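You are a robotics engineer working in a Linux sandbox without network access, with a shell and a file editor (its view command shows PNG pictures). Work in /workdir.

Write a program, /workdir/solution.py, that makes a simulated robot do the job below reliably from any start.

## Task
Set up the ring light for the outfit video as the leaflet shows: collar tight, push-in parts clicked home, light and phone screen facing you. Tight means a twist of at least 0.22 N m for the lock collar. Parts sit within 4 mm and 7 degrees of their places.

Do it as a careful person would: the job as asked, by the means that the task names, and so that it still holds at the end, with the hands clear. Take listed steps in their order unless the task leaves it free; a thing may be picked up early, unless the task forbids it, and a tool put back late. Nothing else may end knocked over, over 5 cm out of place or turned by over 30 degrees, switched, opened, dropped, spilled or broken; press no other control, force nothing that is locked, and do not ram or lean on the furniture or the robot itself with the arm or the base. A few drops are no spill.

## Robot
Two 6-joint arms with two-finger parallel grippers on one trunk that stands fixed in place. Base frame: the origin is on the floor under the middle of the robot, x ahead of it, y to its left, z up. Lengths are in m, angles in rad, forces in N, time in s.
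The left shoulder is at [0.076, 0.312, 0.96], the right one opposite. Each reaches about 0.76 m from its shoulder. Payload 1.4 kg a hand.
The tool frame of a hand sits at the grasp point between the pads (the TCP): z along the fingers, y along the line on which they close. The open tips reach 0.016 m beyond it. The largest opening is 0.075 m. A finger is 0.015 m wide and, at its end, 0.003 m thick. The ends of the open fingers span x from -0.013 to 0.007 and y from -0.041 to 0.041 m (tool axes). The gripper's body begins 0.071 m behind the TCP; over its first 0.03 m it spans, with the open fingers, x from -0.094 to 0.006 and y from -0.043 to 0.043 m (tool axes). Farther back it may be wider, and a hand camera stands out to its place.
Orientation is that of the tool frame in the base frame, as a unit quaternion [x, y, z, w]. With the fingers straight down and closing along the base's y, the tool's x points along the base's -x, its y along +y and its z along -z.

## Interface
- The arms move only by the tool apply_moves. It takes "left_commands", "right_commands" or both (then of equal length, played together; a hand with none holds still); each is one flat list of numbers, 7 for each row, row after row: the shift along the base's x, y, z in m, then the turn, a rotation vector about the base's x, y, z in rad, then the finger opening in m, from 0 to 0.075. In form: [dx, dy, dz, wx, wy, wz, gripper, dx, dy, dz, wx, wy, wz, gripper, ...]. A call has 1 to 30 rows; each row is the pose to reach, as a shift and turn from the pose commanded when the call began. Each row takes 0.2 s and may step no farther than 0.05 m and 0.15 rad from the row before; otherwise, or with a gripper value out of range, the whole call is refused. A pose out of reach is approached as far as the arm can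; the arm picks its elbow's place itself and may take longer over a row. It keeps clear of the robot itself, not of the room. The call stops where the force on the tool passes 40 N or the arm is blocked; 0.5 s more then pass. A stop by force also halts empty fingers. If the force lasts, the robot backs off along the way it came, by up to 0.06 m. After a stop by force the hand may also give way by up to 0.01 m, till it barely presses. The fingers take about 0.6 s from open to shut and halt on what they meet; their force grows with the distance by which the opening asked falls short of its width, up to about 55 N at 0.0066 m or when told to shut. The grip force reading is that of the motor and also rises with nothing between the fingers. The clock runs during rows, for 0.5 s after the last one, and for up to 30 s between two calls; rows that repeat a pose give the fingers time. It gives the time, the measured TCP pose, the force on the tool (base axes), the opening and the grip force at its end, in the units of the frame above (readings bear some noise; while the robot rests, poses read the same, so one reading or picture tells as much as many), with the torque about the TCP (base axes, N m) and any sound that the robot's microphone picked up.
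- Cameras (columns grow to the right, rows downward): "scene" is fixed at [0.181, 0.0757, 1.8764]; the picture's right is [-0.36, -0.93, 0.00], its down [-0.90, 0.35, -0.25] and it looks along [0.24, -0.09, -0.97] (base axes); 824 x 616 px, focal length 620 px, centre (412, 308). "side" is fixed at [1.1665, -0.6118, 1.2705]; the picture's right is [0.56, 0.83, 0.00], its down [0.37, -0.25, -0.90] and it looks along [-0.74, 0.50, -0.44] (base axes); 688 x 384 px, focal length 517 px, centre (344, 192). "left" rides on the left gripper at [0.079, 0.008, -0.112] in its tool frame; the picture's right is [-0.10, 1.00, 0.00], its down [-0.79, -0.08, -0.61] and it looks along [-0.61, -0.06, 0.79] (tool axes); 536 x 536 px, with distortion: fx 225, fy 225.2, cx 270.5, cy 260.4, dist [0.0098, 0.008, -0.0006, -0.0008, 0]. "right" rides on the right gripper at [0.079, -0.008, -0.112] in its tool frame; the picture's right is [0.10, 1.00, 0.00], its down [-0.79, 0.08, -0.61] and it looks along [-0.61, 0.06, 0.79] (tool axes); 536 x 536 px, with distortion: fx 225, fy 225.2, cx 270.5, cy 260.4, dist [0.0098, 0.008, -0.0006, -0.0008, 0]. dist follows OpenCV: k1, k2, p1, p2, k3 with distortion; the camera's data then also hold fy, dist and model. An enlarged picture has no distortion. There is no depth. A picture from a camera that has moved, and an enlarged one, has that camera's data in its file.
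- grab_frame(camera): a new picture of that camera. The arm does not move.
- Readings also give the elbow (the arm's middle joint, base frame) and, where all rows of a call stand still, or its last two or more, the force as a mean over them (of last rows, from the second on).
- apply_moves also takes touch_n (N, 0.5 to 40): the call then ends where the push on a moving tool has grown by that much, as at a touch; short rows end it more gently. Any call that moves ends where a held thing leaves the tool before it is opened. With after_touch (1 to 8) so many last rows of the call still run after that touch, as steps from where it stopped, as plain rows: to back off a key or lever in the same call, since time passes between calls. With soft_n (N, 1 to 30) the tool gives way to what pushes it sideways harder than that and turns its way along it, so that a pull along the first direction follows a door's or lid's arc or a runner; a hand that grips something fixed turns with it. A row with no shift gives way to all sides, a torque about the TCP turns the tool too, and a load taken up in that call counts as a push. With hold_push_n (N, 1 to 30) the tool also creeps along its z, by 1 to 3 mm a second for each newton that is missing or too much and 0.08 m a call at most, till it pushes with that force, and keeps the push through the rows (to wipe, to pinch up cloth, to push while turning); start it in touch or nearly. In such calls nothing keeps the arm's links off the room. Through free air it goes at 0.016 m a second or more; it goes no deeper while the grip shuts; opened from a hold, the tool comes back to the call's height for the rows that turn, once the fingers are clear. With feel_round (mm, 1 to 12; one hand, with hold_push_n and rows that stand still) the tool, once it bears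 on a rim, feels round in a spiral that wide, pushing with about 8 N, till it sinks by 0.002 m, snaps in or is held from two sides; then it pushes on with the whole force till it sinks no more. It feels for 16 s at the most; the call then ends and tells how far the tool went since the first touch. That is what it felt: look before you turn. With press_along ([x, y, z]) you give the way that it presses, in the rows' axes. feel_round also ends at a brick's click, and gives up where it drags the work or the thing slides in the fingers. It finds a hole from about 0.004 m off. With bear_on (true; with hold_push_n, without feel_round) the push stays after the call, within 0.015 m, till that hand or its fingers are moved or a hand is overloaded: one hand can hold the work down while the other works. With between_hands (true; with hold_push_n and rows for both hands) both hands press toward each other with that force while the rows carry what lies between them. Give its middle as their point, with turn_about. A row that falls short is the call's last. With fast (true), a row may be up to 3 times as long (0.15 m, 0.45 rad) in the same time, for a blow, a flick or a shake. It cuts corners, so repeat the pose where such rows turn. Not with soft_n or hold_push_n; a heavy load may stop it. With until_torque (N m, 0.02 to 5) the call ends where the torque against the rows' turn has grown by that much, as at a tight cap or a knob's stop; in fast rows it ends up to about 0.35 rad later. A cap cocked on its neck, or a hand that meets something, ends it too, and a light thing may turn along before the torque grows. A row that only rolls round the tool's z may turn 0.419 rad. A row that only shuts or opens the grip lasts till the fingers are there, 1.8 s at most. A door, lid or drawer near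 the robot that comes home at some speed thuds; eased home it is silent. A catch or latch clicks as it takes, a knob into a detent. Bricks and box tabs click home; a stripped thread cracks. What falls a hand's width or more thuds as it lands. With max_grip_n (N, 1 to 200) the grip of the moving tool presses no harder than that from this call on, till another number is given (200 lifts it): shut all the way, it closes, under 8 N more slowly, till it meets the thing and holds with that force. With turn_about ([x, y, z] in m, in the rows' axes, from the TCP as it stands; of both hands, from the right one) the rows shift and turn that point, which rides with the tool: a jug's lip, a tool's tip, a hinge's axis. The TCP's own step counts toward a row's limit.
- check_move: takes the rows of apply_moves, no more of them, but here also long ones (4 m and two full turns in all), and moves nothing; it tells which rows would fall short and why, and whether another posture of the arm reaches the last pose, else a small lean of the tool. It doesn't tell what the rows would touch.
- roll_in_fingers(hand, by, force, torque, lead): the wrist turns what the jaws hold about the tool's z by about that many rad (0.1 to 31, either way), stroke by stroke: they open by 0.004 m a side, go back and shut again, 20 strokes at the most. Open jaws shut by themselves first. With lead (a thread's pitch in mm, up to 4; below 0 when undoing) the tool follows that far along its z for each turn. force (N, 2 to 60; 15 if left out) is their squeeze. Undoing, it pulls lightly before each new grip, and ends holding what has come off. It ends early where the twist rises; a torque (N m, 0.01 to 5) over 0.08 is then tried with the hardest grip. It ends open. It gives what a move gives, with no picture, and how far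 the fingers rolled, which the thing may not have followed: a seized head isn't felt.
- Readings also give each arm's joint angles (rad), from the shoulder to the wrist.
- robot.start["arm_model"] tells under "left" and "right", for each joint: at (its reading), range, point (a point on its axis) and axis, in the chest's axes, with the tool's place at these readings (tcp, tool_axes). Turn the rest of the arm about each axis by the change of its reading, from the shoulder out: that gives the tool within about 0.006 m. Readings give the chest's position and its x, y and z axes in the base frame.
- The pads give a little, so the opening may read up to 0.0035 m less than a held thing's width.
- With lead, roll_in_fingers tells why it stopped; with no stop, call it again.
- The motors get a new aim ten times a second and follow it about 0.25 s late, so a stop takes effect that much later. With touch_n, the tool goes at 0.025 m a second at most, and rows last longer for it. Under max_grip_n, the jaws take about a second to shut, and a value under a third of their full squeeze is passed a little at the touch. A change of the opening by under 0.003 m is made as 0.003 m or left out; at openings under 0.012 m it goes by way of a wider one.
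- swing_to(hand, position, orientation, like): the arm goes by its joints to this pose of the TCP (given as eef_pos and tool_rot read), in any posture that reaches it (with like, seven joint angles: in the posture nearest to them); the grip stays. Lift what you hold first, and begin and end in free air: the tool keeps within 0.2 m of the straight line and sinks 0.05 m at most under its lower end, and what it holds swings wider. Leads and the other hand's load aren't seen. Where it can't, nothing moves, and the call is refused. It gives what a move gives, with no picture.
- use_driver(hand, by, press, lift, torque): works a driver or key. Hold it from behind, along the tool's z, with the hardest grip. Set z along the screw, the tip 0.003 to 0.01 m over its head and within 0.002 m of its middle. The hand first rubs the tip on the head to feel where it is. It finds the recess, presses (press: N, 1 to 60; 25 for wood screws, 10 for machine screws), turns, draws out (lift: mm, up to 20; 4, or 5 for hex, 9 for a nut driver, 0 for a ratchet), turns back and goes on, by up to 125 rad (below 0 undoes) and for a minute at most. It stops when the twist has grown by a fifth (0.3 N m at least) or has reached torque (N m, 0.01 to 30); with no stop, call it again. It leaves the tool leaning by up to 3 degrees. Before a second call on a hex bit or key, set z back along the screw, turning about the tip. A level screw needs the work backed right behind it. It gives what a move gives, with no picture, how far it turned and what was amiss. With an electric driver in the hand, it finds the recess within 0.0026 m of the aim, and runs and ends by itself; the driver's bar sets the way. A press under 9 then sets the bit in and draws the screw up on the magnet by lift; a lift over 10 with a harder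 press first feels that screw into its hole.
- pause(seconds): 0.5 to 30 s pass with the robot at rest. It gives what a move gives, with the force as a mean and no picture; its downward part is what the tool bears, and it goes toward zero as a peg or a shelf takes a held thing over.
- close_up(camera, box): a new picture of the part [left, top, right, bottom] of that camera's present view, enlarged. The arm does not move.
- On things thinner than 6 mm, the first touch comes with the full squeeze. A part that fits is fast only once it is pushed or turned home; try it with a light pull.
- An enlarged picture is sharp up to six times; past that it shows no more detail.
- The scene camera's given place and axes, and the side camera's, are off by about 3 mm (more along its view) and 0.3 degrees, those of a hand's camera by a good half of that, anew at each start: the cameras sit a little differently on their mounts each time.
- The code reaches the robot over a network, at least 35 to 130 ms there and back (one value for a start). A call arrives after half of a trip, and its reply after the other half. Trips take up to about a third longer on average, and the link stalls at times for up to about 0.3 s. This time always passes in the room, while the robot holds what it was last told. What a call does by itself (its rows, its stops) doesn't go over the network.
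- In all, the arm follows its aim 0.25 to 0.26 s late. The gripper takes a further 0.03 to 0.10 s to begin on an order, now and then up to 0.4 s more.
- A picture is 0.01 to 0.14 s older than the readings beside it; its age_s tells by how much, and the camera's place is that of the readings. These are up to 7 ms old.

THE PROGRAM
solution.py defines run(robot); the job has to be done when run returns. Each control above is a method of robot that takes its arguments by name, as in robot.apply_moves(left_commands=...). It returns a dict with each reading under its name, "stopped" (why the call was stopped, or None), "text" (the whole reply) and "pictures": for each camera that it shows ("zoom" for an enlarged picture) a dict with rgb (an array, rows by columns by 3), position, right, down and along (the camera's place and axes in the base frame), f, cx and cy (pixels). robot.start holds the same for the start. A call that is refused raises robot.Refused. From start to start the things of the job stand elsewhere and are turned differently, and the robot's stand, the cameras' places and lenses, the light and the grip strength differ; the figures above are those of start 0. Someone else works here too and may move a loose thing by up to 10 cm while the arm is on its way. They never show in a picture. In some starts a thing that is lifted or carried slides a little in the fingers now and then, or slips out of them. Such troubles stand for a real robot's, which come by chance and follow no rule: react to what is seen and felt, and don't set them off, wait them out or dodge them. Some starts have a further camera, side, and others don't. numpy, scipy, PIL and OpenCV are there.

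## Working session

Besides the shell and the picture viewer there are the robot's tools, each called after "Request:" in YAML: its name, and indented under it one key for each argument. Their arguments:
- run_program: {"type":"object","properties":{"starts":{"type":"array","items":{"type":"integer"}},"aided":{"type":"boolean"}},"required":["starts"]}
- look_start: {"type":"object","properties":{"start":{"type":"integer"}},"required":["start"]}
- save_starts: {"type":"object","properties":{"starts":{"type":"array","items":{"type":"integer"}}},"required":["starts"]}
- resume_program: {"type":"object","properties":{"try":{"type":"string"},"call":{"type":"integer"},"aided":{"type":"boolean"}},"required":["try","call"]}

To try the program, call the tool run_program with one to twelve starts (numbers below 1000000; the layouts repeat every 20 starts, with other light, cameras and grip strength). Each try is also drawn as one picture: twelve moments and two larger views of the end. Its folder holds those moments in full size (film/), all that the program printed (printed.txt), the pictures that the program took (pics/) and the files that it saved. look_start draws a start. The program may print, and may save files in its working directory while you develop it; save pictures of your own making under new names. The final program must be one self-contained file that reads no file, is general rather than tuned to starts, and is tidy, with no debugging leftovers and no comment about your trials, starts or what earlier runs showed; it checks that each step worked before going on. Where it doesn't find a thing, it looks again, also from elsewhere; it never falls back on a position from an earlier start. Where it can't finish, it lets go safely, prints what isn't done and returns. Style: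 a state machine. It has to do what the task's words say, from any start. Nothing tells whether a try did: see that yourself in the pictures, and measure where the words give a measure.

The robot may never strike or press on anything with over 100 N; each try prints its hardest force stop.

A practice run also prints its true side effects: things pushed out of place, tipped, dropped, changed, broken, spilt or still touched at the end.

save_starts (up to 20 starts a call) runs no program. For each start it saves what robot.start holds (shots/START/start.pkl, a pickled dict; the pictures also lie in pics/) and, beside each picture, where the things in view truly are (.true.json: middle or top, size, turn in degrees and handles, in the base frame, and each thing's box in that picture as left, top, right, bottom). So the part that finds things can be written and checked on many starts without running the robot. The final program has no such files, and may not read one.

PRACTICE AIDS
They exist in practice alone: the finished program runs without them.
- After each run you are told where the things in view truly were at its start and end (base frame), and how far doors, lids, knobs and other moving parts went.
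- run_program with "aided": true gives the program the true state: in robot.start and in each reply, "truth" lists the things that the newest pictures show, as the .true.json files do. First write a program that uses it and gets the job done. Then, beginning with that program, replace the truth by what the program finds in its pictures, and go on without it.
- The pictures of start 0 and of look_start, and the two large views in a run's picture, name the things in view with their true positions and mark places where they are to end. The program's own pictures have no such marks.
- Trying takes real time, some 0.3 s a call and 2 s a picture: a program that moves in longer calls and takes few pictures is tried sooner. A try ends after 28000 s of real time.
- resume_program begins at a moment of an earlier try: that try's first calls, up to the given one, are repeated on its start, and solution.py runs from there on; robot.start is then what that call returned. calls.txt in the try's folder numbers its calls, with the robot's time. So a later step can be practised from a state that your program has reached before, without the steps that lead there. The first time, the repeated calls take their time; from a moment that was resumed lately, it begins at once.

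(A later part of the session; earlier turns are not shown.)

```bash
cd /workdir; cat src/c_world.py
```

```text
# ---------------------------------------------------------------------------------------------------------------------
# What is known: one Kalman filter over the arms' errors, the cameras' mounts and the things' poses

class Filter:
    def __init__(self):
        self.cov = np.zeros((0, 0))
        self.members = []

    def join(self, member, spread):
        start = len(self.cov)
        self.cov = np.pad(self.cov, (0, len(spread)))
        self.members.append(member)
        member.slot = slice(start, len(self.cov))
        self.renew(member.slot, spread)

    def renew(self, slot, spread, keep=0.):
        self.cov[slot] *= keep
        self.cov[:, slot] *= keep
        self.cov[slot, slot] += np.diag(np.square(spread)) * (1 - keep ** 2)

    def rows(self, node, other, about):
        """How the state moves node against other, as a twist about a point."""
        rows = np.zeros((6, len(self.cov)))
        for frame, sign in ((node, 1), (other, -1)):
            while frame:
                rows[:, frame.slot] += sign * frame.twists()
                frame = frame.parent
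        return adjoint(shift(-about)) @ rows

    def spread(self, node, other, about):
        rows = self.rows(node, other, about)
        return rows @ self.cov @ rows.T

    def learn(self, node, other, T, about, weight, pull=0.):
        """Take in that node was measured at T, given other's present pose, with this information on its twist."""
        before = other.pose() if other else np.eye(4)
        total = np.zeros(len(self.cov))
        for _ in range(3):
            moved = (other.pose() if other else np.eye(4)) @ inv(before)
            centre, back = apply(moved, about), np.kron(np.eye(2), moved[:3, :3].T)
            rows = back @ self.rows(node, other, centre)
            miss = back @ untwist(moved @ T @ inv(node.pose()), centre) + rows @ total
            gain = self.cov @ rows.T @ np.linalg.inv(np.eye(6) + weight @ rows @ self.cov @ rows.T)
            step = gain @ (pull + weight @ miss) - total
            total += step
            for member in self.members:
                member.correct(step[member.slot])
        self.cov -= gain @ weight @ rows @ self.cov
        self.cov = (self.cov + self.cov.T) / 2


class Frame:
    """A pose that is carried by a parent (None: the room) and estimated."""

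    def __init__(self, state, parent, local, spread):
        self.state, self.parent, self.local = state, parent, local
        state.join(self, spread)

    def pose(self):
        return self.parent.pose() @ self.local if self.parent else self.local

    def twists(self):
        return adjoint(self.pose())

    def correct(self, step):
        self.local = self.local @ twist(step)

    def hang_on(self, parent):
        """Let another frame carry it from now on."""
        T = self.pose()
        change = np.eye(len(self.state.cov))
        change[self.slot] = adjoint(inv(T)) @ self.state.rows(self, parent, ORIGIN)
        self.state.cov = change @ self.state.cov @ change.T
        self.parent, self.local = parent, inv(parent.pose()) @ T if parent else T


class Thing(Frame):
    def __init__(self, state, name, kind):
        super().__init__(state, None, np.eye(4), np.zeros(6))
        self.name, self.kind, self.shape = name, kind, kind.shape
        self.known = False

    def middle(self):
        return apply(self.pose(), self.shape.middle)

    def carrier(self):
        """The arm that holds it or what it sits on, if any."""
        frame = self.parent
        while isinstance(frame, Thing):
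            frame = frame.parent
        return frame

    def loosen(self, mm, degrees, axes=None, about=None):
        """Allow that it has moved by about so much, along and about these axes (the room's if none are given)."""
        frame = np.eye(4) if axes is None else axes.copy()
        frame[:3, 3] = self.middle() if about is None else about
        A = adjoint(inv(self.pose()) @ frame) * np.r_[np.ones(3) * mm * MM, np.ones(3) * np.radians(degrees)]
        self.state.cov[self.slot, self.slot] += A @ A.T

    def put(self, T, mm, degrees, parent=None):
        """Forget where it was and take it to be at T."""
        self.parent, self.local, self.known = parent, inv(parent.pose()) @ T if parent else T, True
        self.state.renew(self.slot, np.zeros(6))
        self.loosen(mm, degrees)

    def tie(self, other, T, mm, degrees, axes=None, about=None):
        """Take in that it lies at T, as far as these spreads go (inf: no word on that direction)."""
        A = np.kron(np.eye(2), np.eye(3) if axes is None else axes[:3, :3])
        A = A / np.r_[np.ones(3) * mm * MM, np.ones(3) * np.radians(degrees)]
        self.state.learn(self, other, T, self.middle() if about is None else about, A @ A.T)


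# ---------------------------------------------------------------------------------------------------------------------
# Pictures: fitting a model's edges

class View:
    """A picture with its camera's pose."""

    def __init__(self, picture, camera):
        self.rgb, self.camera, self.T = picture['rgb'], camera, camera.pose()
        self.f, self.centre = float(picture['f']), np.array([picture['cx'], picture['cy']], float)
        self.size = np.array(self.rgb.shape[1::-1])
        self.soft = cv2.GaussianBlur(self.rgb.astype('f4'), (0, 0), .9) + 25
        self.fields = {}

    def project(self, points):
        local = apply(inv(self.T), points)
        depth = np.maximum(local[..., 2], 1e-3)
        return local[..., :2] / depth[..., None] * self.f + self.centre, depth

    def rays(self, pixels):
        flat = (np.asarray(pixels, float) - self.centre) / self.f
        return np.insert(flat, 2, 1, -1) @ self.T[:3, :3].T

    def sample(self, pixels):
        pixels = (pixels - .5).astype('f4')
        return cv2.remap(self.soft, pixels[..., 0], pixels[..., 1], cv2.INTER_LINEAR, borderMode=cv2.BORDER_REPLICATE)

    def directions(self, shrink):
        """Edge directions as doubled angles, in a picture shrunk by this factor."""
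        if shrink not in self.fields:
            small = cv2.resize(np.log(self.soft), None, fx=1 / shrink, fy=1 / shrink, interpolation=cv2.INTER_AREA)
            gx, gy = cv2.Sobel(small, -1, 1, 0) / 8, cv2.Sobel(small, -1, 0, 1) / 8
            xx, yy, xy = (gx * gx).mean(2), (gy * gy).mean(2), (gx * gy).mean(2)
            strength = np.sqrt(xx + yy) + 1e-6
            self.fields[shrink] = np.dstack([xx - yy, 2 * xy]) / (strength * (strength + .025))[..., None]
        return self.fields[shrink]


class Outline:
    """Points on the edges of a shape that a view shows."""

    def __init__(self, view, shape, T, screens=(), most=400):
        self.view = view
        eye = apply(inv(T), view.T[:3, 3])
        left, right = (shape.normals @ eye > shape.offsets)[shape.sides.T]
        pixels, depth = view.project(apply(T, shape.vertices))
        a, b = shape.edges.T
        shown = ((left != right) | (left & shape.sharp)) & (depth[a] > .02) & (depth[b] > .02)
        shown &= (np.maximum(pixels[a], pixels[b]) > 0).all(1) & (np.minimum(pixels[a], pixels[b]) < view.size).all(1)
        a, b, left = a[shown], b[shown], left[shown]
        lengths = np.minimum(norm(pixels[b] - pixels[a]), 900)
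        ends = np.cumsum(lengths)
        self.step = max(3., lengths.sum() / (most * 1.7))
        marks = np.arange(self.step / 2, lengths.sum(), self.step)
        k = np.searchsorted(ends, marks).clip(None, len(ends) - 1)
        share = ((ends[k] - marks) / lengths[k])[:, None]
        points = shape.vertices[a[k]] * share + shape.vertices[b[k]] * (1 - share)
        placed = apply(T, points)
        at, depth = view.project(placed)
        keep = np.flatnonzero(((at > 4) & (at < view.size - 4)).all(1))
        keep = keep[shape.cast(eye, points[keep])[0] > 1 - .4 * MM / norm(points[keep] - eye)]
        self.unscreened = len(keep)
        for screen, place in screens:
            if len(keep):
                keep = keep[~screen.hides(place, view.T[:3, 3], placed[keep])]
        k = k[keep]
        along = unit(pixels[b[k]] - pixels[a[k]]) * np.where(left[k], 1, -1)[:, None]
        self.points, self.pixels, self.normals = points[keep], at[keep], np.c_[-along[:, 1], along[:, 0]]
        self.count = len(keep)
        self.scale = view.f * MM / depth[keep].mean() if len(keep) else 1.

    def offsets(self, T, about):
        """How far the points lie along their normals with the shape at T, and how a twist changes that."""
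        view, placed = self.view, apply(T, self.points)
        local = apply(inv(view.T), placed)
        depth = local[:, 2:].clip(1e-3)
        flat = local[:, :2] / depth
        slope = (np.c_[self.normals, -(self.normals * flat).sum(1)] * view.f / depth) @ view.T[:3, :3].T
        return ((flat * view.f + view.centre - self.pixels) * self.normals).sum(1), np.c_[slope, cross(placed - about, slope)]

    def search(self, reach):
        """Find the picture's four best edges of the right direction along each normal."""
        steps = np.arange(-reach - 2, reach + 3.)
        line = self.pixels[:, None] + self.normals[:, None] * steps[:, None]
        lanes = [self.view.sample(line + self.normals[:, None, ::-1] * [side, -side]) for side in (-2, 0, 2)]
        mean = sum(lanes) / 3
        across = np.sqrt(((mean[:, 2:] - mean[:, :-2]) ** 2).mean(2)) / 2
        along = np.sqrt(((lanes[2] - lanes[0]) ** 2).mean(2))[:, 2:-2] / 4
        before, here, after = across[:, :-2], across[:, 1:-1], across[:, 2:]
        halo = cv2.dilate(across, np.ones((1, 9), 'u1'))[:, 1:-1]
        power = (here - 1.5 * along - .15 * halo - .3).clip(0) * (here > before) * (here >= after) / mean[:, 2:-2].mean(2)
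        places = steps[2:-2] + (.5 * (after - before) / np.maximum(2 * here - before - after, 1e-6)).clip(-1, 1)
        best = np.argsort(-power, 1)[:, :4]
        self.places, self.powers = np.take_along_axis(places, best, 1), np.take_along_axis(power / (power + .02), best, 1)

    def match(self, offsets, blur):
        """The way to the edge that each point belongs to, and how sure that is."""
        ways = self.places - offsets[:, None]
        weights = self.powers * np.exp(-.5 * (ways / blur) ** 2)
        total = weights.sum(1)
        return (weights * ways).sum(1) / (total + 1e-9), total / (total + .2)

    def slide(self, reach):
        """The shift in the picture that lays the points best on its edges, and how well."""
        shrink = int(np.clip(round(reach / 16), 1, max(1, np.ptp(self.pixels, axis=0).max() // 25)))
        n = int(np.ceil(reach / shrink))
        field = np.pad(self.view.directions(shrink), ((n + 1, n + 1), (n + 1, n + 1), (0, 0)))
        stride = max(1, self.count * n * n // 100000)
        (u, v), (x, y) = (self.pixels[::stride] / shrink + 1).astype(int).T, self.normals[::stride].T
        windows = np.lib.stride_tricks.sliding_window_view(field, (2 * n + 1, 2 * n + 1), (0, 1))[v, u]
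        score = np.einsum('ncij,nc->ij', windows, np.c_[x * x - y * y, 2 * x * y].astype('f4')) / len(x)
        moves = np.arange(-n, n + 1)
        score *= 1 - .15 * (moves[:, None] ** 2 + moves ** 2) / n ** 2
        i, j = np.unravel_index(score.argmax(), score.shape)
        return np.array([moves[j], moves[i]]) * shrink, score[i, j]


@dataclass
class Fit:
    T: np.ndarray
    about: np.ndarray
    outline: Outline
    sure: np.ndarray
    weight: np.ndarray
    pull: np.ndarray
    surprise: float

    @property
    def quality(self):
        return self.sure.mean()

    @property
    def merit(self):
        return self.quality - .004 * self.surprise


FEW_POINTS = 25


def refine(view, shape, start, expected, cov, screens, blur):
    """Draw the shape from start onto the picture's edges, held by what was expected of it."""
    T, about = start, apply(expected, shape.middle)
    prior = np.linalg.inv(cov + 1e-12 * np.eye(6))
    while True:
        outline = Outline(view, shape, T, screens)
        if outline.count < FEW_POINTS:
            return None
        finest = max(1., .25 * outline.scale)
        last = blur <= finest
        blur = max(blur, finest)
        outline.search(int(2.5 * blur) + 2)
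        trust = min(outline.step / 40, 30 / outline.count)
        for stage in np.repeat(np.maximum(blur * np.array([1, .75, .5]), finest), 2):
            offsets, slopes = outline.offsets(T, about)
            ways, sure = outline.match(offsets, stage)
            weighted = slopes.T * sure * trust / stage ** 2
            away = untwist(T @ inv(expected), about)
            step = np.linalg.solve(weighted @ slopes + prior, weighted @ ways - prior @ away)
            T = twist(step, about) @ T
        if last:
            return Fit(T, about, outline, sure, weighted @ slopes, weighted @ (ways - slopes @ step), away @ prior @ away)
        blur /= 2.2


def fit_shape(view, shape, T, cov, screens=()):
    """The best fit of a shape that is expected at T, with this covariance of its twist about its middle."""
    about = apply(T, shape.middle)
    outline = Outline(view, shape, T, screens)
    if outline.count < FEW_POINTS:
        return None
    slopes = outline.offsets(T, about)[1]
    moments = slopes.T @ slopes / outline.count
    doubt = np.sqrt(2 * np.trace(moments @ cov))
    fits = [refine(view, shape, T, T, cov, screens, min(doubt, 5))]
    if doubt > 3:
        moves = np.linalg.lstsq(outline.normals, slopes, rcond=1e-3)[0]
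        gain = cov @ moves.T @ np.linalg.inv(moves @ cov @ moves.T + np.eye(2))
        values, vectors = np.linalg.eigh(cov - gain @ moves @ cov)
        root = vectors * np.sqrt(values.clip(0))
        values, vectors = np.linalg.eigh(root.T @ moments @ root)
        ways = [root @ vectors[:, k] for k in (-1, -2) if values[k] > 3.5 ** 2]
        starts = []
        for shares in itertools.product((0, -1.3, 1.3), repeat=len(ways)):
            guess = twist(sum((share * way for share, way in zip(shares, ways)), np.zeros(6)), about) @ T
            trial = Outline(view, shape, guess, screens, 200)
            if trial.count >= FEW_POINTS:
                move, score = trial.slide(min(2.5 * doubt + 2, 220))
                starts.append((score, twist(gain @ move, about) @ guess))
        blur = np.clip(np.sqrt(values.clip(0).sum()), 2, 7)
        fits += [refine(view, shape, guess, T, cov, screens, blur) for _, guess in sorted(starts, key=lambda s: -s[0])[:2]]
    return max(filter(None, fits), key=lambda fit: fit.merit, default=None)
```

```bash
cd /workdir; cat src/d_arm.py
```

```text
# ---------------------------------------------------------------------------------------------------------------------
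# One arm: its readings, its true pose, and rows that allow for its soft, sticky joints

GRAVITY = 9.81
LINK_MASSES = ((1, (0, 0, .13), 1.2), (2, (-.05, 0, .12), 1.), (3, (.03, 0, .06), .45), (4, (0, 0, .02), .35),
               (5, (0, 0, .03), .6))
WOBBLE = np.array([2.5, 3., 3., 3., 3., 3.]) * MM
USUAL_ERRORS = np.r_[np.zeros(12), -2, 0, 0, 0, -1, -.7, 1.5, .7, 5] * MM
ERROR_SPREAD = np.r_[WOBBLE, [.008] * 3, [.05] * 3, [.001] * 6, .0015, .0015, .005]
BACKLASH = .004
NO_WRENCH = np.zeros(6)


def camera_pose(picture):
    left, _, right = np.linalg.svd(np.c_[picture['right'], picture['down'], picture['along']])
    T = shift(np.array(picture['position'], float))
    T[:3, :3] = left @ right
    return T


def wrench(force, at, torque=ORIGIN):
    """A force at a point, and a torque, as one wrench about the origin."""
    return np.r_[force, cross(np.asarray(at), np.asarray(force)) + torque]


class Arm:
    def __init__(self, world, side):
        start = world.robot.start
        self.world, self.side, self.sign = world, side, 1 if side == 'left' else -1
        self.shoulder = np.array(start['chest position']) + [.06, .3 * self.sign, 0]
        self.parent = Frame(world.state, None, shift(self.shoulder), [.01] * 3 + [.008] * 3)
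        self.errors = USUAL_ERRORS.copy()
        self.play, self.drag = np.zeros(6), np.zeros(6)
        self.held, self.weight = None, 0.
        self.q = None
        self.read(start)
        self.aim, self.opening = self.q.copy(), OPEN
        world.state.join(self, ERROR_SPREAD)
        picture = start['pictures'][side]
        self.mount = inv(self.tool(self.q)) @ camera_pose(picture)
        self.camera = Frame(world.state, self, self.mount, [.0017] * 3 + [.003] * 3)
        self.camera.name, self.camera.picture = side, picture
        self.home = np.array([.75 * self.sign, -.25, 1.5, 1.4, 0, 0])

    def tool(self, q):
        return link_poses(shift(self.shoulder), q)[-1]

    def read(self, reply):
        a = reply[self.side + '_joint angles']
        self.note_angles(np.array([a[0], a[1], a[3], a[4], a[5] - PI / 2, a[6]]) * [-self.sign, 1, 1, 1, -self.sign, -self.sign])
        self.width = reply[self.side + '_width']

    def read_camera(self, picture):
        """A picture's pose tells the joint angles at its own time, and more finely."""
        miss = untwist(camera_pose(picture) @ inv(self.tool(self.q) @ self.mount))
        twists = joint_twists(shift(self.shoulder), self.q)
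        self.note_angles(self.q + np.linalg.solve(twists.T @ twists + 1e-4 * np.eye(6), twists.T @ miss))

    def note_angles(self, q):
        if self.q is not None:
            self.play = np.clip(self.play + (q - self.q) / BACKLASH, -1, 1)
        self.q, self.known = q, {}
        self.effects = self.error_effects(q, self.play)

    def error_effects(self, q, play):
        """How wobble, offsets, backlash and sag take the joints from their readings."""
        links = link_poses(np.eye(4), q)
        reaches = [(k, mass, apply(links[k], np.array(centre))) for k, centre, mass in LINK_MASSES]
        loads = [GRAVITY * sum(mass * cross(links[j][:3, 1], at - links[j][:3, 3]) @ -UP for k, mass, at in reaches if k >= j)
                 for j in (1, 2, 3)]
        return np.c_[np.eye(6), np.eye(6), np.diag(play), np.eye(6)[:, 1:4] * loads]

    def angles(self):
        return self.q + self.effects @ self.errors

    def links(self):
        if 'links' not in self.known:
            self.known['links'] = self.true_links(self.q)
        return self.known['links']

    def pose(self):
        return self.links()[-1]

    def twists(self):
        if 'twists' not in self.known:
            self.known['twists'] = joint_twists(self.parent.local, self.angles()) @ self.effects
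        return self.known['twists']

    def correct(self, step):
        self.errors, self.known = self.errors + step, {}

    def solve(self, T):
        """The readings at which the tool truly has these poses."""
        return joint_angles(self.parent.local, T) - self.effects @ self.errors

    def true_links(self, q):
        return link_poses(self.parent.local, q + self.effects @ self.errors)

    def body(self, links, opening):
        """Its convex pieces with their poses."""
        return [(hand_hulls(opening), links[-1])] + [(hulls, links[k]) for k, hulls in LIMBS.items()]

    def give(self, q, push):
        """How far the joints' springs yield under the load and a wrench that the tool exerts."""
        true = q + self.effects @ self.errors
        if self.held:
            centre = apply(self.true_links(q)[-1] @ self.held.local, self.held.kind.shape.middle * [1, 1, .5])
            push = push + wrench(self.weight * UP, centre)
        return push @ joint_twists(self.parent.local, true) / STIFFNESS

    def send(self, aims, openings, **options):
        """Command joint aims, row after row. Returns why the robot stopped, if it did."""
        todo = list(zip(aims, openings))
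        while todo:
            origin = self.tool(self.aim)
            rows, sent, last = [], [self.aim], np.zeros(6)
            while todo and len(rows) < 30 and norm(last[3:]) < 2:
                row = difference(self.tool(todo[0][0]), origin)
                if norm(row[:3] - last[:3]) > .049 or norm(row[3:] - last[3:]) > .147:
                    todo.insert(0, ((todo[0][0] + sent[-1]) / 2, todo[0][1]))
                    continue
                aim, self.opening = todo.pop(0)
                rows.append([*row, self.opening])
                sent.append(aim)
                last = row
            stopped = self.world.move(**{self.side + '_commands': np.ravel(rows).tolist()}, **options)
            self.aim = self.q.copy() if stopped else sent[-1]
            if stopped:
                self.drag = np.zeros(6)
                return stopped
        return None

    def follow(self, path, opening=None, pushes=None, free=True, **options):
        """Take the joint readings through a path. Where it is not free, the hand touches something at its end."""
        start = self.q
        aims, anchor, play = [], start.copy(), self.play
        for before, q, push in zip([start, *path], path, [NO_WRENCH] * len(path) if pushes is None else pushes):
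            moving = abs(q - anchor) > .0008
            self.drag = np.where(moving, np.sign(q - anchor), self.drag)
            anchor = np.where(moving, q, anchor)
            play = np.clip(play + (q - before) / BACKLASH, -1, 1)
            aims.append(q + DEAD_BAND * self.drag + self.give(q, push))
        stopped = self.send(aims, [self.opening if opening is None else opening] * len(aims), **options)
        self.play = np.where(abs(path - start).max(0) > 4 * BACKLASH, play, self.play)
        self.note_angles(self.q)
        keep = np.exp(-abs(self.q - start).max() / .2)
        self.errors[:6] *= keep
        self.world.state.renew(slice(self.slot.start, self.slot.start + 6), WOBBLE, keep)
        if free and not stopped and (abs(path[-1] - self.q) < 2 * DEAD_BAND + .01).all():
            self.aim = self.q + DEAD_BAND * self.drag + self.give(self.q, NO_WRENCH)
        return stopped

    def paced(self, path, pace):
        """Rows along a path of joint angles, easing in and out; pace is the longest step of the tool."""
        tools = self.tool(path)
        steps = np.maximum(norm(np.diff(tools[:, :3, 3], axis=0)), norm(np.diff(tools[:, :3, :3], axis=0)).max(1) / 3)
        marks = np.r_[0, np.cumsum(steps + 1e-9)]
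        count = int(np.ceil(marks[-1] / pace)) + 2
        speeds = np.minimum(np.arange(1, count + 1), np.arange(count, 0, -1) - .3).clip(None, 2.)
        return np.stack([np.interp(np.cumsum(speeds) / speeds.sum() * marks[-1], marks, q) for q in path.T], 1)

    def straight(self, T, start=None, count=9):
        """Joint readings along the straight way of the tool to T."""
        start = self.pose() if start is None else start
        way = difference(T, start)
        path = self.solve(np.array([twist(way * share, start[:3, 3]) @ start for share in np.linspace(0, 1, count)]))
        if (path[:, 2] < .25).any() or (np.minimum(path - LOWEST, HIGHEST - path) < -.03).any():
            raise Setback(f'the {self.side} arm cannot reach there')
        return path.clip(LOWEST, HIGHEST)

    def line(self, T, pace=.012, **options):
        return self.follow(self.paced(self.straight(T), pace), **options)

    def settle(self, T, within=.0008, tries=3):
        """Bring the tool to T, close to where it is, more exactly than one move does."""
        for _ in range(tries):
            miss = difference(T, self.pose())
            if norm(miss[:3]) < within and norm(miss[3:]) < 12 * within:
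                break
            self.follow(self.straight(T, count=3)[1:])

    def work_fingers(self, opening, **options):
        """Open or shut with the joints' springs slack."""
        self.drag = np.zeros(6)
        return self.send([self.q + self.give(self.q, NO_WRENCH)] * 3, [self.opening, opening, opening], **options)
```

```bash
cd /workdir; cat src/e_scene.py src/f_plan.py
```

```text
# ---------------------------------------------------------------------------------------------------------------------
# The work place: looking at it, and keeping clear of it

SHARPEST_ZOOM = 6
FINEST_SCALE = 4.
GOOD_FIT = .42


class World:
    def __init__(self, robot):
        self.robot, self.state = robot, Filter()
        self.left, self.right = self.arms = Arm(self, 'left'), Arm(self, 'right')
        picture = robot.start['pictures']['scene']
        self.scene = Frame(self.state, None, camera_pose(picture), [.003, .003, .005] + [.005] * 3)
        self.scene.name, self.scene.picture = 'scene', picture
        self.things = []
        self.board = self.add('board', BOARD)
        self.fixtures = [STAND.cloud + robot.start['chest position']]
        self.random = np.random.default_rng(0)
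        self.heard = ''

    def add(self, name, kind):
        self.things.append(Thing(self.state, name, kind))
        return self.things[-1]

    def other(self, arm):
        return self.right if arm is self.left else self.left

    def move(self, **order):
        reply = self.robot.apply_moves(**order)
        for arm in self.arms:
            arm.read(reply)
        self.heard += str(reply.get('heard') or '')
        return reply['stopped']

    def picture(self, camera, points, margin=.01):
        """An enlarged picture that takes in these points, or None if they lie outside the camera's view."""
        whole = camera.picture
        size = np.array(whole['rgb'].shape[1::-1])
        local = apply(inv(camera.pose()), points)
        depth = local[:, 2].clip(.03)
        pixels = local[:, :2] / depth[:, None] * whole['f'] + [whole['cx'], whole['cy']]
        rim = margin * whole['f'] / depth.mean()
        low, high = (pixels.min(0) - rim).clip(0, size), (pixels.max(0) + rim).clip(0, size)
        if (high - low).min() < 2 * rim:
            return None
        zoom = max(1, min(SHARPEST_ZOOM, FINEST_SCALE / MM * depth.mean() / whole['f'], *(size / (high - low))))
        corner = ((low + high - size / zoom) / 2).clip(0, size - size / zoom)
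        area = np.r_[corner, corner + size / zoom].round().astype(int).tolist()
        picture = self.robot.close_up(camera=camera.name, box=area)['pictures']['zoom']
        if camera.parent:
            camera.parent.read_camera(picture)
        return View(picture, camera)

    def screens(self, camera, thing):
        """What may hide the thing from the camera."""
        eye = camera.pose()[:3, 3]
        way = thing.middle() - eye
        found = [(hand_hulls(arm.width, False), arm.pose()) for arm in self.arms if arm.camera is camera]
        found += [piece for arm in self.arms if arm.camera is not camera for piece in arm.body(arm.links(), arm.width)]
        for other in self.things:
            if other.known and other is not thing:
                toward = other.middle() - eye
                spans = np.arcsin(np.minimum([other.shape.radius / norm(toward), thing.shape.radius / norm(way)], 1))
                if unit(toward) @ unit(way) > np.cos(spans.sum()) or spans.max() > 1.5:
                    found.append((other.shape, other.pose()))
        return found

    def shown(self, view, thing):
        """How many edge points of the thing the view should show."""
        view.T = view.camera.pose()
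        return Outline(view, thing.shape, thing.pose(), self.screens(view.camera, thing)).count

    def fit(self, view, thing):
        view.T = view.camera.pose()
        cov = self.state.spread(thing, view.camera, thing.middle())
        return fit_shape(view, thing.shape, thing.pose(), cov, self.screens(view.camera, thing))

    def sight(self, view, thing, good=GOOD_FIT):
        """Fit the thing in the view and learn from it. Returns the fit, or None if it is not there."""
        fit = self.fit(view, thing)
        if not fit or fit.merit < good:
            return None
        self.state.learn(thing, view.camera, fit.T, fit.about, fit.weight, fit.pull)
        return fit

    def corners(self, thing):
        return apply(thing.pose(), thing.shape.hulls.corners)

    def doubt(self, thing, other, at=None):
        """The largest standard deviation of a point's place against another frame."""
        cov = self.state.spread(thing, other, thing.middle() if at is None else at)
        return np.sqrt(np.linalg.eigvalsh(cov[:3, :3])[-1])

    def look(self, camera, *things, focus=None):
        """One picture of the things (or of the focus points); returns those that were seen."""
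        points = np.concatenate([self.corners(thing) for thing in things]) if focus is None else focus
        view = self.picture(camera, points, .006 + 2 * max(self.doubt(thing, camera) for thing in things))
        return [thing for thing in things if view and self.sight(view, thing)]

    def floor(self, points, margin=.003):
        """Height of the board or table under the points."""
        T = self.board.pose()
        local = apply(inv(T), points)
        on_board = (abs(local[..., :2]) < BOARD.shape.high[:2] + margin).all(-1)
        return points[..., 2] - local[..., 2] - BOARD_HEIGHT * ~on_board

    def obstacles(self, arm=None, without=()):
        """Points on all that the arm has to keep clear of."""
        clouds = [apply(thing.pose(), thing.shape.cloud) for thing in self.things
                  if thing.known and thing not in without and not (arm and thing.carrier() is arm)]
        if arm:
            other = self.other(arm)
            clouds += [apply(T, hulls.cloud) for hulls, T in other.body(other.links(), OPEN)]
        return np.concatenate(clouds + self.fixtures).astype('f4')

    def gap(self, pieces, cloud, enough=.02):
        """Clearance of convex pieces from the cloud and from the floor."""
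        corners = np.concatenate([apply(T, hulls.corners) for hulls, T in pieces])
        return min((corners[:, 2] - self.floor(corners)).min(), *(hulls.gap(T, cloud, enough) for hulls, T in pieces))

    def arm_gap(self, arm, q, cloud, opening=None, enough=.02):
        links = arm.true_links(q)
        pieces = arm.body(links, max(arm.opening, arm.width) if opening is None else opening)
        pieces += [(thing.shape.hulls, links[-1] @ inv(arm.pose()) @ thing.pose())
                   for thing in self.things if thing.carrier() is arm]
        return self.gap(pieces, cloud, enough)

    def route(self, arm, goal, opening):
        """A way through joint space that keeps clear of everything."""
        cloud, start = self.obstacles(arm), arm.q
        ends = [self.arm_gap(arm, q, cloud, opening) for q in (start, goal)]

        def span(a, b):
            return abs(a - b) @ [.5, .5, .4, .25, .17, .12]

        def dense(vias):
            stops = [start, *vias, goal]
            legs = [np.linspace(a, b, int(span(a, b) / .03) + 2)[1:] for a, b in zip(stops, stops[1:])]
            return np.concatenate([[start], *legs])

        def clear(path):
            tips = arm.tool(path)[:, :3, 3]
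            needed = np.minimum(ends[0] + .2 * norm(tips - tips[0]), ends[1] + .2 * norm(tips - tips[-1])).clip(None, .022)
            return all(self.arm_gap(arm, path[k], cloud, opening) > needed[k] - .004 for k in self.random.permutation(len(path)))

        def escapes(q):
            lifts = arm.solve(raised(arm.true_links(q)[-1], np.array([.05, .1, .16])))
            tucked = [q + share * (arm.home - q) * [0, 1, 1, 1, 0, 0] for share in (.3, .6, 1)]
            leaned = [q + [0, -angle, angle / 2, 0, 0, 0] for angle in (.3, .6)]
            return [[via] for via in [*lifts, *tucked, *leaned] if np.isfinite(strain(via))] + [[]]

        ways = [a + b for a in escapes(start) for b in escapes(goal)]
        ways.sort(key=lambda vias: len(dense(vias)))
        strays = (start + goal + arm.home) / 3 + self.random.normal(size=(150, 6)) * .45
        ways += [[*self.pick(escapes(start)), via, *self.pick(escapes(goal))] for via in strays[np.isfinite(strain(strays))]]
        for vias in ways:
            path = dense(vias)
            if clear(path):
                return path
        raise Setback(f'the {arm.side} arm finds no clear way')

    def pick(self, choices):
        return choices[self.random.integers(len(choices))]

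    def travel(self, arm, goal, opening=None, pace=.036):
        """Move an arm to joint readings through free air."""
        widest = max(arm.opening, arm.width, opening or 0)
        stopped = arm.follow(arm.paced(self.route(arm, goal, widest), pace), opening)
        if stopped:
            raise Setback(f'the {arm.side} arm was stopped: {stopped}')

    def park(self, arm):
        if abs(arm.q - arm.home).max() > .1:
            self.travel(arm, arm.home)

    def vantage(self, arm, point, distance, liking=None):
        """Joint readings from which the arm's camera has a clear view of the point."""
        bearing, dip, lean, far = (grid.ravel() for grid in np.meshgrid(
            np.radians(np.arange(-180, 180, 15)), np.radians([20, 32, 45, 58, 70]), [.1, .35], distance * np.array([1, 1.3, 1.7])))
        ways = np.c_[np.cos(bearing) * np.cos(dip), np.sin(bearing) * np.cos(dip), -np.sin(dip)]
        tools = shift(point - ways * far[:, None]) @ turn(2, bearing) @ turn(1, PI / 2 + dip + lean) @ shift(-arm.mount[:3, 3])
        q = arm.solve(tools)
        costs = .3 * strain(q) + 2 * (far / distance - 1) + .1 * abs(q - arm.q).sum(1) + (liking(ways, q) if liking else 0)
        cloud, other = self.obstacles(arm), self.other(arm)
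        screens = [(thing.shape, thing.pose()) for thing in self.things if thing.known] + other.body(other.links(), other.width)
        for k in np.argsort(costs)[:np.isfinite(costs).sum()]:
            eye, near = point - ways[k] * far[k], [point - ways[k] * .035]
            if self.arm_gap(arm, q[k], cloud, enough=.04) > .035 and not any(s.hides(T, eye, np.array(near))[0] for s, T in screens):
                return q[k]
        return None
# ---------------------------------------------------------------------------------------------------------------------
# Choosing grips

STAND_OFF = .055
LIFT = .035
RELAY_COST = 6.


def backed(tool, distance):
    return tool @ shift(-distance * UP)


def jaw_room(width):
    return min(width + .018, OPEN)


def upright(up):
    """A rotation that turns this direction of a part upward."""
    up = np.array(up, float)
    side = unit(np.cross(up, UP)) if abs(up[2]) < .999 else np.array([1., 0, 0])
    return twist(np.r_[ORIGIN, side * np.arccos(np.clip(up[2], -1, 1))])


def resting(world, shape, T):
    """The poses T, raised or lowered onto the floor."""
    corners = apply(T, shape.vertices)
    return raised(T, world.floor(corners.mean(-2), 0) - corners[..., 2].min(-1))


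def free_places(world, thing, ups, yaws, count, keep_out=None):
    """Poses at a few roomy spots within easy reach where the thing can lie flat."""
    cloud = world.obstacles(without=[thing])
    if keep_out is not None:
        cloud = np.r_[cloud, keep_out]
    low = cloud[cloud[:, 2] > world.floor(cloud) + .003][::3, :2]
    x, y = np.meshgrid(np.arange(-430, 431, 20), np.arange(-140, 141, 20))
    spots = apply(world.board.pose(), np.c_[x.ravel(), y.ravel(), 0 * x.ravel()] * MM)
    room = np.array([norm(low - spot[:2]).min() for spot in spots]).clip(None, thing.shape.radius + .05)
    reach = np.min([norm(spots[:, :2] - arm.shoulder[:2]) for arm in world.arms], 0)
    scores = room - .4 * abs(reach - .41) - .05 * norm(spots - thing.middle())
    turns = np.array([turn(2, yaw) @ upright(up) @ shift(-thing.shape.middle) for up in ups for yaw in yaws])
    found = []
    for _ in range(4 * count):
        spot = spots[scores.argmax()]
        scores[norm(spots - spot) < .06] = -np.inf
        poses = [T for T in resting(world, thing.shape, shift(spot) @ turns)
                 if thing.shape.hulls.gap(raised(T, .004), cloud[cloud[:, 2] > world.floor(cloud) + .003], .02) > .012
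                 and np.ptp(world.floor(apply(T, thing.shape.hulls.corners), -.008)) < .004]
        if poses:
            found.append(poses)
        if len(found) == count:
            break
    return np.array([T for poses in found for T in poses]).reshape(-1, 4, 4)


@dataclass
class Leg:
    """One pick and place: the arm, its tool's pose in the thing's frame, and where the thing goes."""
    arm: Arm
    grip: np.ndarray
    width: float
    goal: int
    stopover: np.ndarray = None


class Planner:
    """Finds the cheapest chain of grips that takes a thing to one of the goal poses; clearances are checked lazily."""

    def __init__(self, world, thing, goals, rise, goal_costs=0., arms=None):
        self.world, self.thing, self.arms = world, thing, arms or world.arms
        self.grips, self.widths, self.grip_costs = thing.kind.grips
        self.clouds = {arm: world.obstacles(without=[thing]) for arm in self.arms}
        self.goals = len(goals)
        self.poses, self.rises = [self.facing(thing.pose()), *goals], [LIFT] + [rise] * len(goals)
        self.costs = np.array([self.reach(T, height) for T, height in zip(self.poses, self.rises)])
        self.costs[1:] += np.reshape(goal_costs, (-1, 1))
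        self.checked = set()

    def facing(self, T):
        """A round thing's pose, spun so that one closing axis of its grips is level and square to the nearer arm."""
        if not self.thing.kind.round:
            return T
        arm = min(self.arms, key=lambda a: norm(a.shoulder - T[:3, 3]))
        toward = UP if abs(T[2, 2]) < .97 else T[:3, 3] - arm.shoulder
        return T @ turn(2, np.arctan2(toward @ T[:3, 1], toward @ T[:3, 0]))

    def reach(self, T, rise):
        """Cost of each arm's grips on the thing at T, by reach and height over the floor."""
        tools = T @ self.grips
        costs = np.full((len(self.arms), len(tools)), np.inf, 'f4')
        useful = np.flatnonzero(tools[:, 2, 2] < .2)
        lowest = (tools[useful, 2, :3] @ hand_hulls(.04).corners.T).min(1) + tools[useful, 2, 3]
        useful = useful[lowest > self.world.floor(T[:3, 3]) - BOARD_HEIGHT * (T is self.poses[0])]
        for row, arm in zip(costs, self.arms):
            cost = strain(arm.solve(tools[useful]))
            k = useful[np.isfinite(cost)]
            nearby = np.maximum(strain(arm.solve(backed(tools[k], STAND_OFF))), strain(arm.solve(raised(tools[k], rise))))
            row[k] = cost[np.isfinite(cost)] + .3 * nearby + self.grip_costs[k] / 2
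        return costs.ravel()

    def check(self, place, choice):
        """Add the cost of poor clearance to a grip at a place."""
        if (place, choice) in self.checked:
            return
        self.checked.add((place, choice))
        arm, k = self.arms[choice // len(self.grips)], choice % len(self.grips)
        tool, rise = self.poses[place] @ self.grips[k], self.rises[place]
        gap = .02
        for T in (tool, backed(tool, STAND_OFF / 2), backed(tool, STAND_OFF), raised(tool, rise / 2), raised(tool, rise)):
            pieces = arm.body(arm.true_links(arm.solve(T)), jaw_room(self.widths[k]))
            gap = min(gap, self.world.gap(pieces, self.clouds[arm], .012))
            if gap < .001:
                break
        self.costs[place, choice] += np.inf if gap < .001 else .008 / gap - .008 / .012 * (gap < .012)

    def add_stopovers(self, poses):
        self.poses += list(poses)
        self.rises += [LIFT] * len(poses)
        self.costs = np.concatenate([self.costs] + [[self.reach(T, LIFT)] for T in poses])

    def cheapest(self, relays):
        """The cheapest chain by present costs, as (from, grip, to) legs."""
        goals, stops = self.costs[1:1 + self.goals], self.costs[1 + self.goals:]
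        onward, offers = [goals.min(0)], [None]
        for _ in range(relays):
            offers.append((stops + onward[-1]).min(1, keepdims=True) + RELAY_COST)
            onward.append(np.minimum(onward[0], (stops + offers[-1]).min(0)))
        chain, place = [], 0
        for depth in range(relays, -1, -1):
            choice = (self.costs[place] + onward[depth]).argmin()
            if not np.isfinite(self.costs[place, choice] + onward[depth][choice]):
                return []
            if onward[depth][choice] == onward[0][choice]:
                return chain + [(place, choice, 1 + goals[:, choice].argmin())]
            chain.append((place, choice, 1 + self.goals + (stops[:, choice] + offers[depth][:, 0]).argmin()))
            place = chain[-1][2]

    def price(self, chain):
        return sum(self.costs[a, k] + self.costs[b, k] + RELAY_COST for a, k, b in chain) - RELAY_COST if chain else np.inf

    def search(self, relays, rounds):
        best = []
        for n in range(rounds):
            chain = self.cheapest(relays)
            if self.price(best) <= self.price(chain) + .1 + .004 * n:
                break
            for a, choice, b in chain:
                self.check(a, choice)
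                self.check(b, choice)
            best = min(best, chain, key=self.price)
        return best

    def plan(self, stopovers):
        """The first leg of the best chain; stopovers gives the poses where the thing may be set down on its way."""
        chain = self.search(0, 1500)
        if self.price(chain) > RELAY_COST + 6:
            poses = stopovers()
            if len(poses):
                for choice in np.flatnonzero(np.isfinite(self.costs[0])):
                    self.check(0, choice)
                self.add_stopovers(poses)
                chain = min(chain, self.search(2, 400), key=self.price)
        self.chain = chain
        if not chain:
            raise Setback(f'no grip reaches the {self.thing.name}')
        _, choice, place = chain[0]
        arm, k = self.arms[choice // len(self.grips)], choice % len(self.grips)
        spun = inv(self.thing.pose()) @ self.poses[0]
        return Leg(arm, spun @ self.grips[k], self.widths[k], place - 1, self.poses[place] @ inv(spun) if len(chain) > 1 else None)
```

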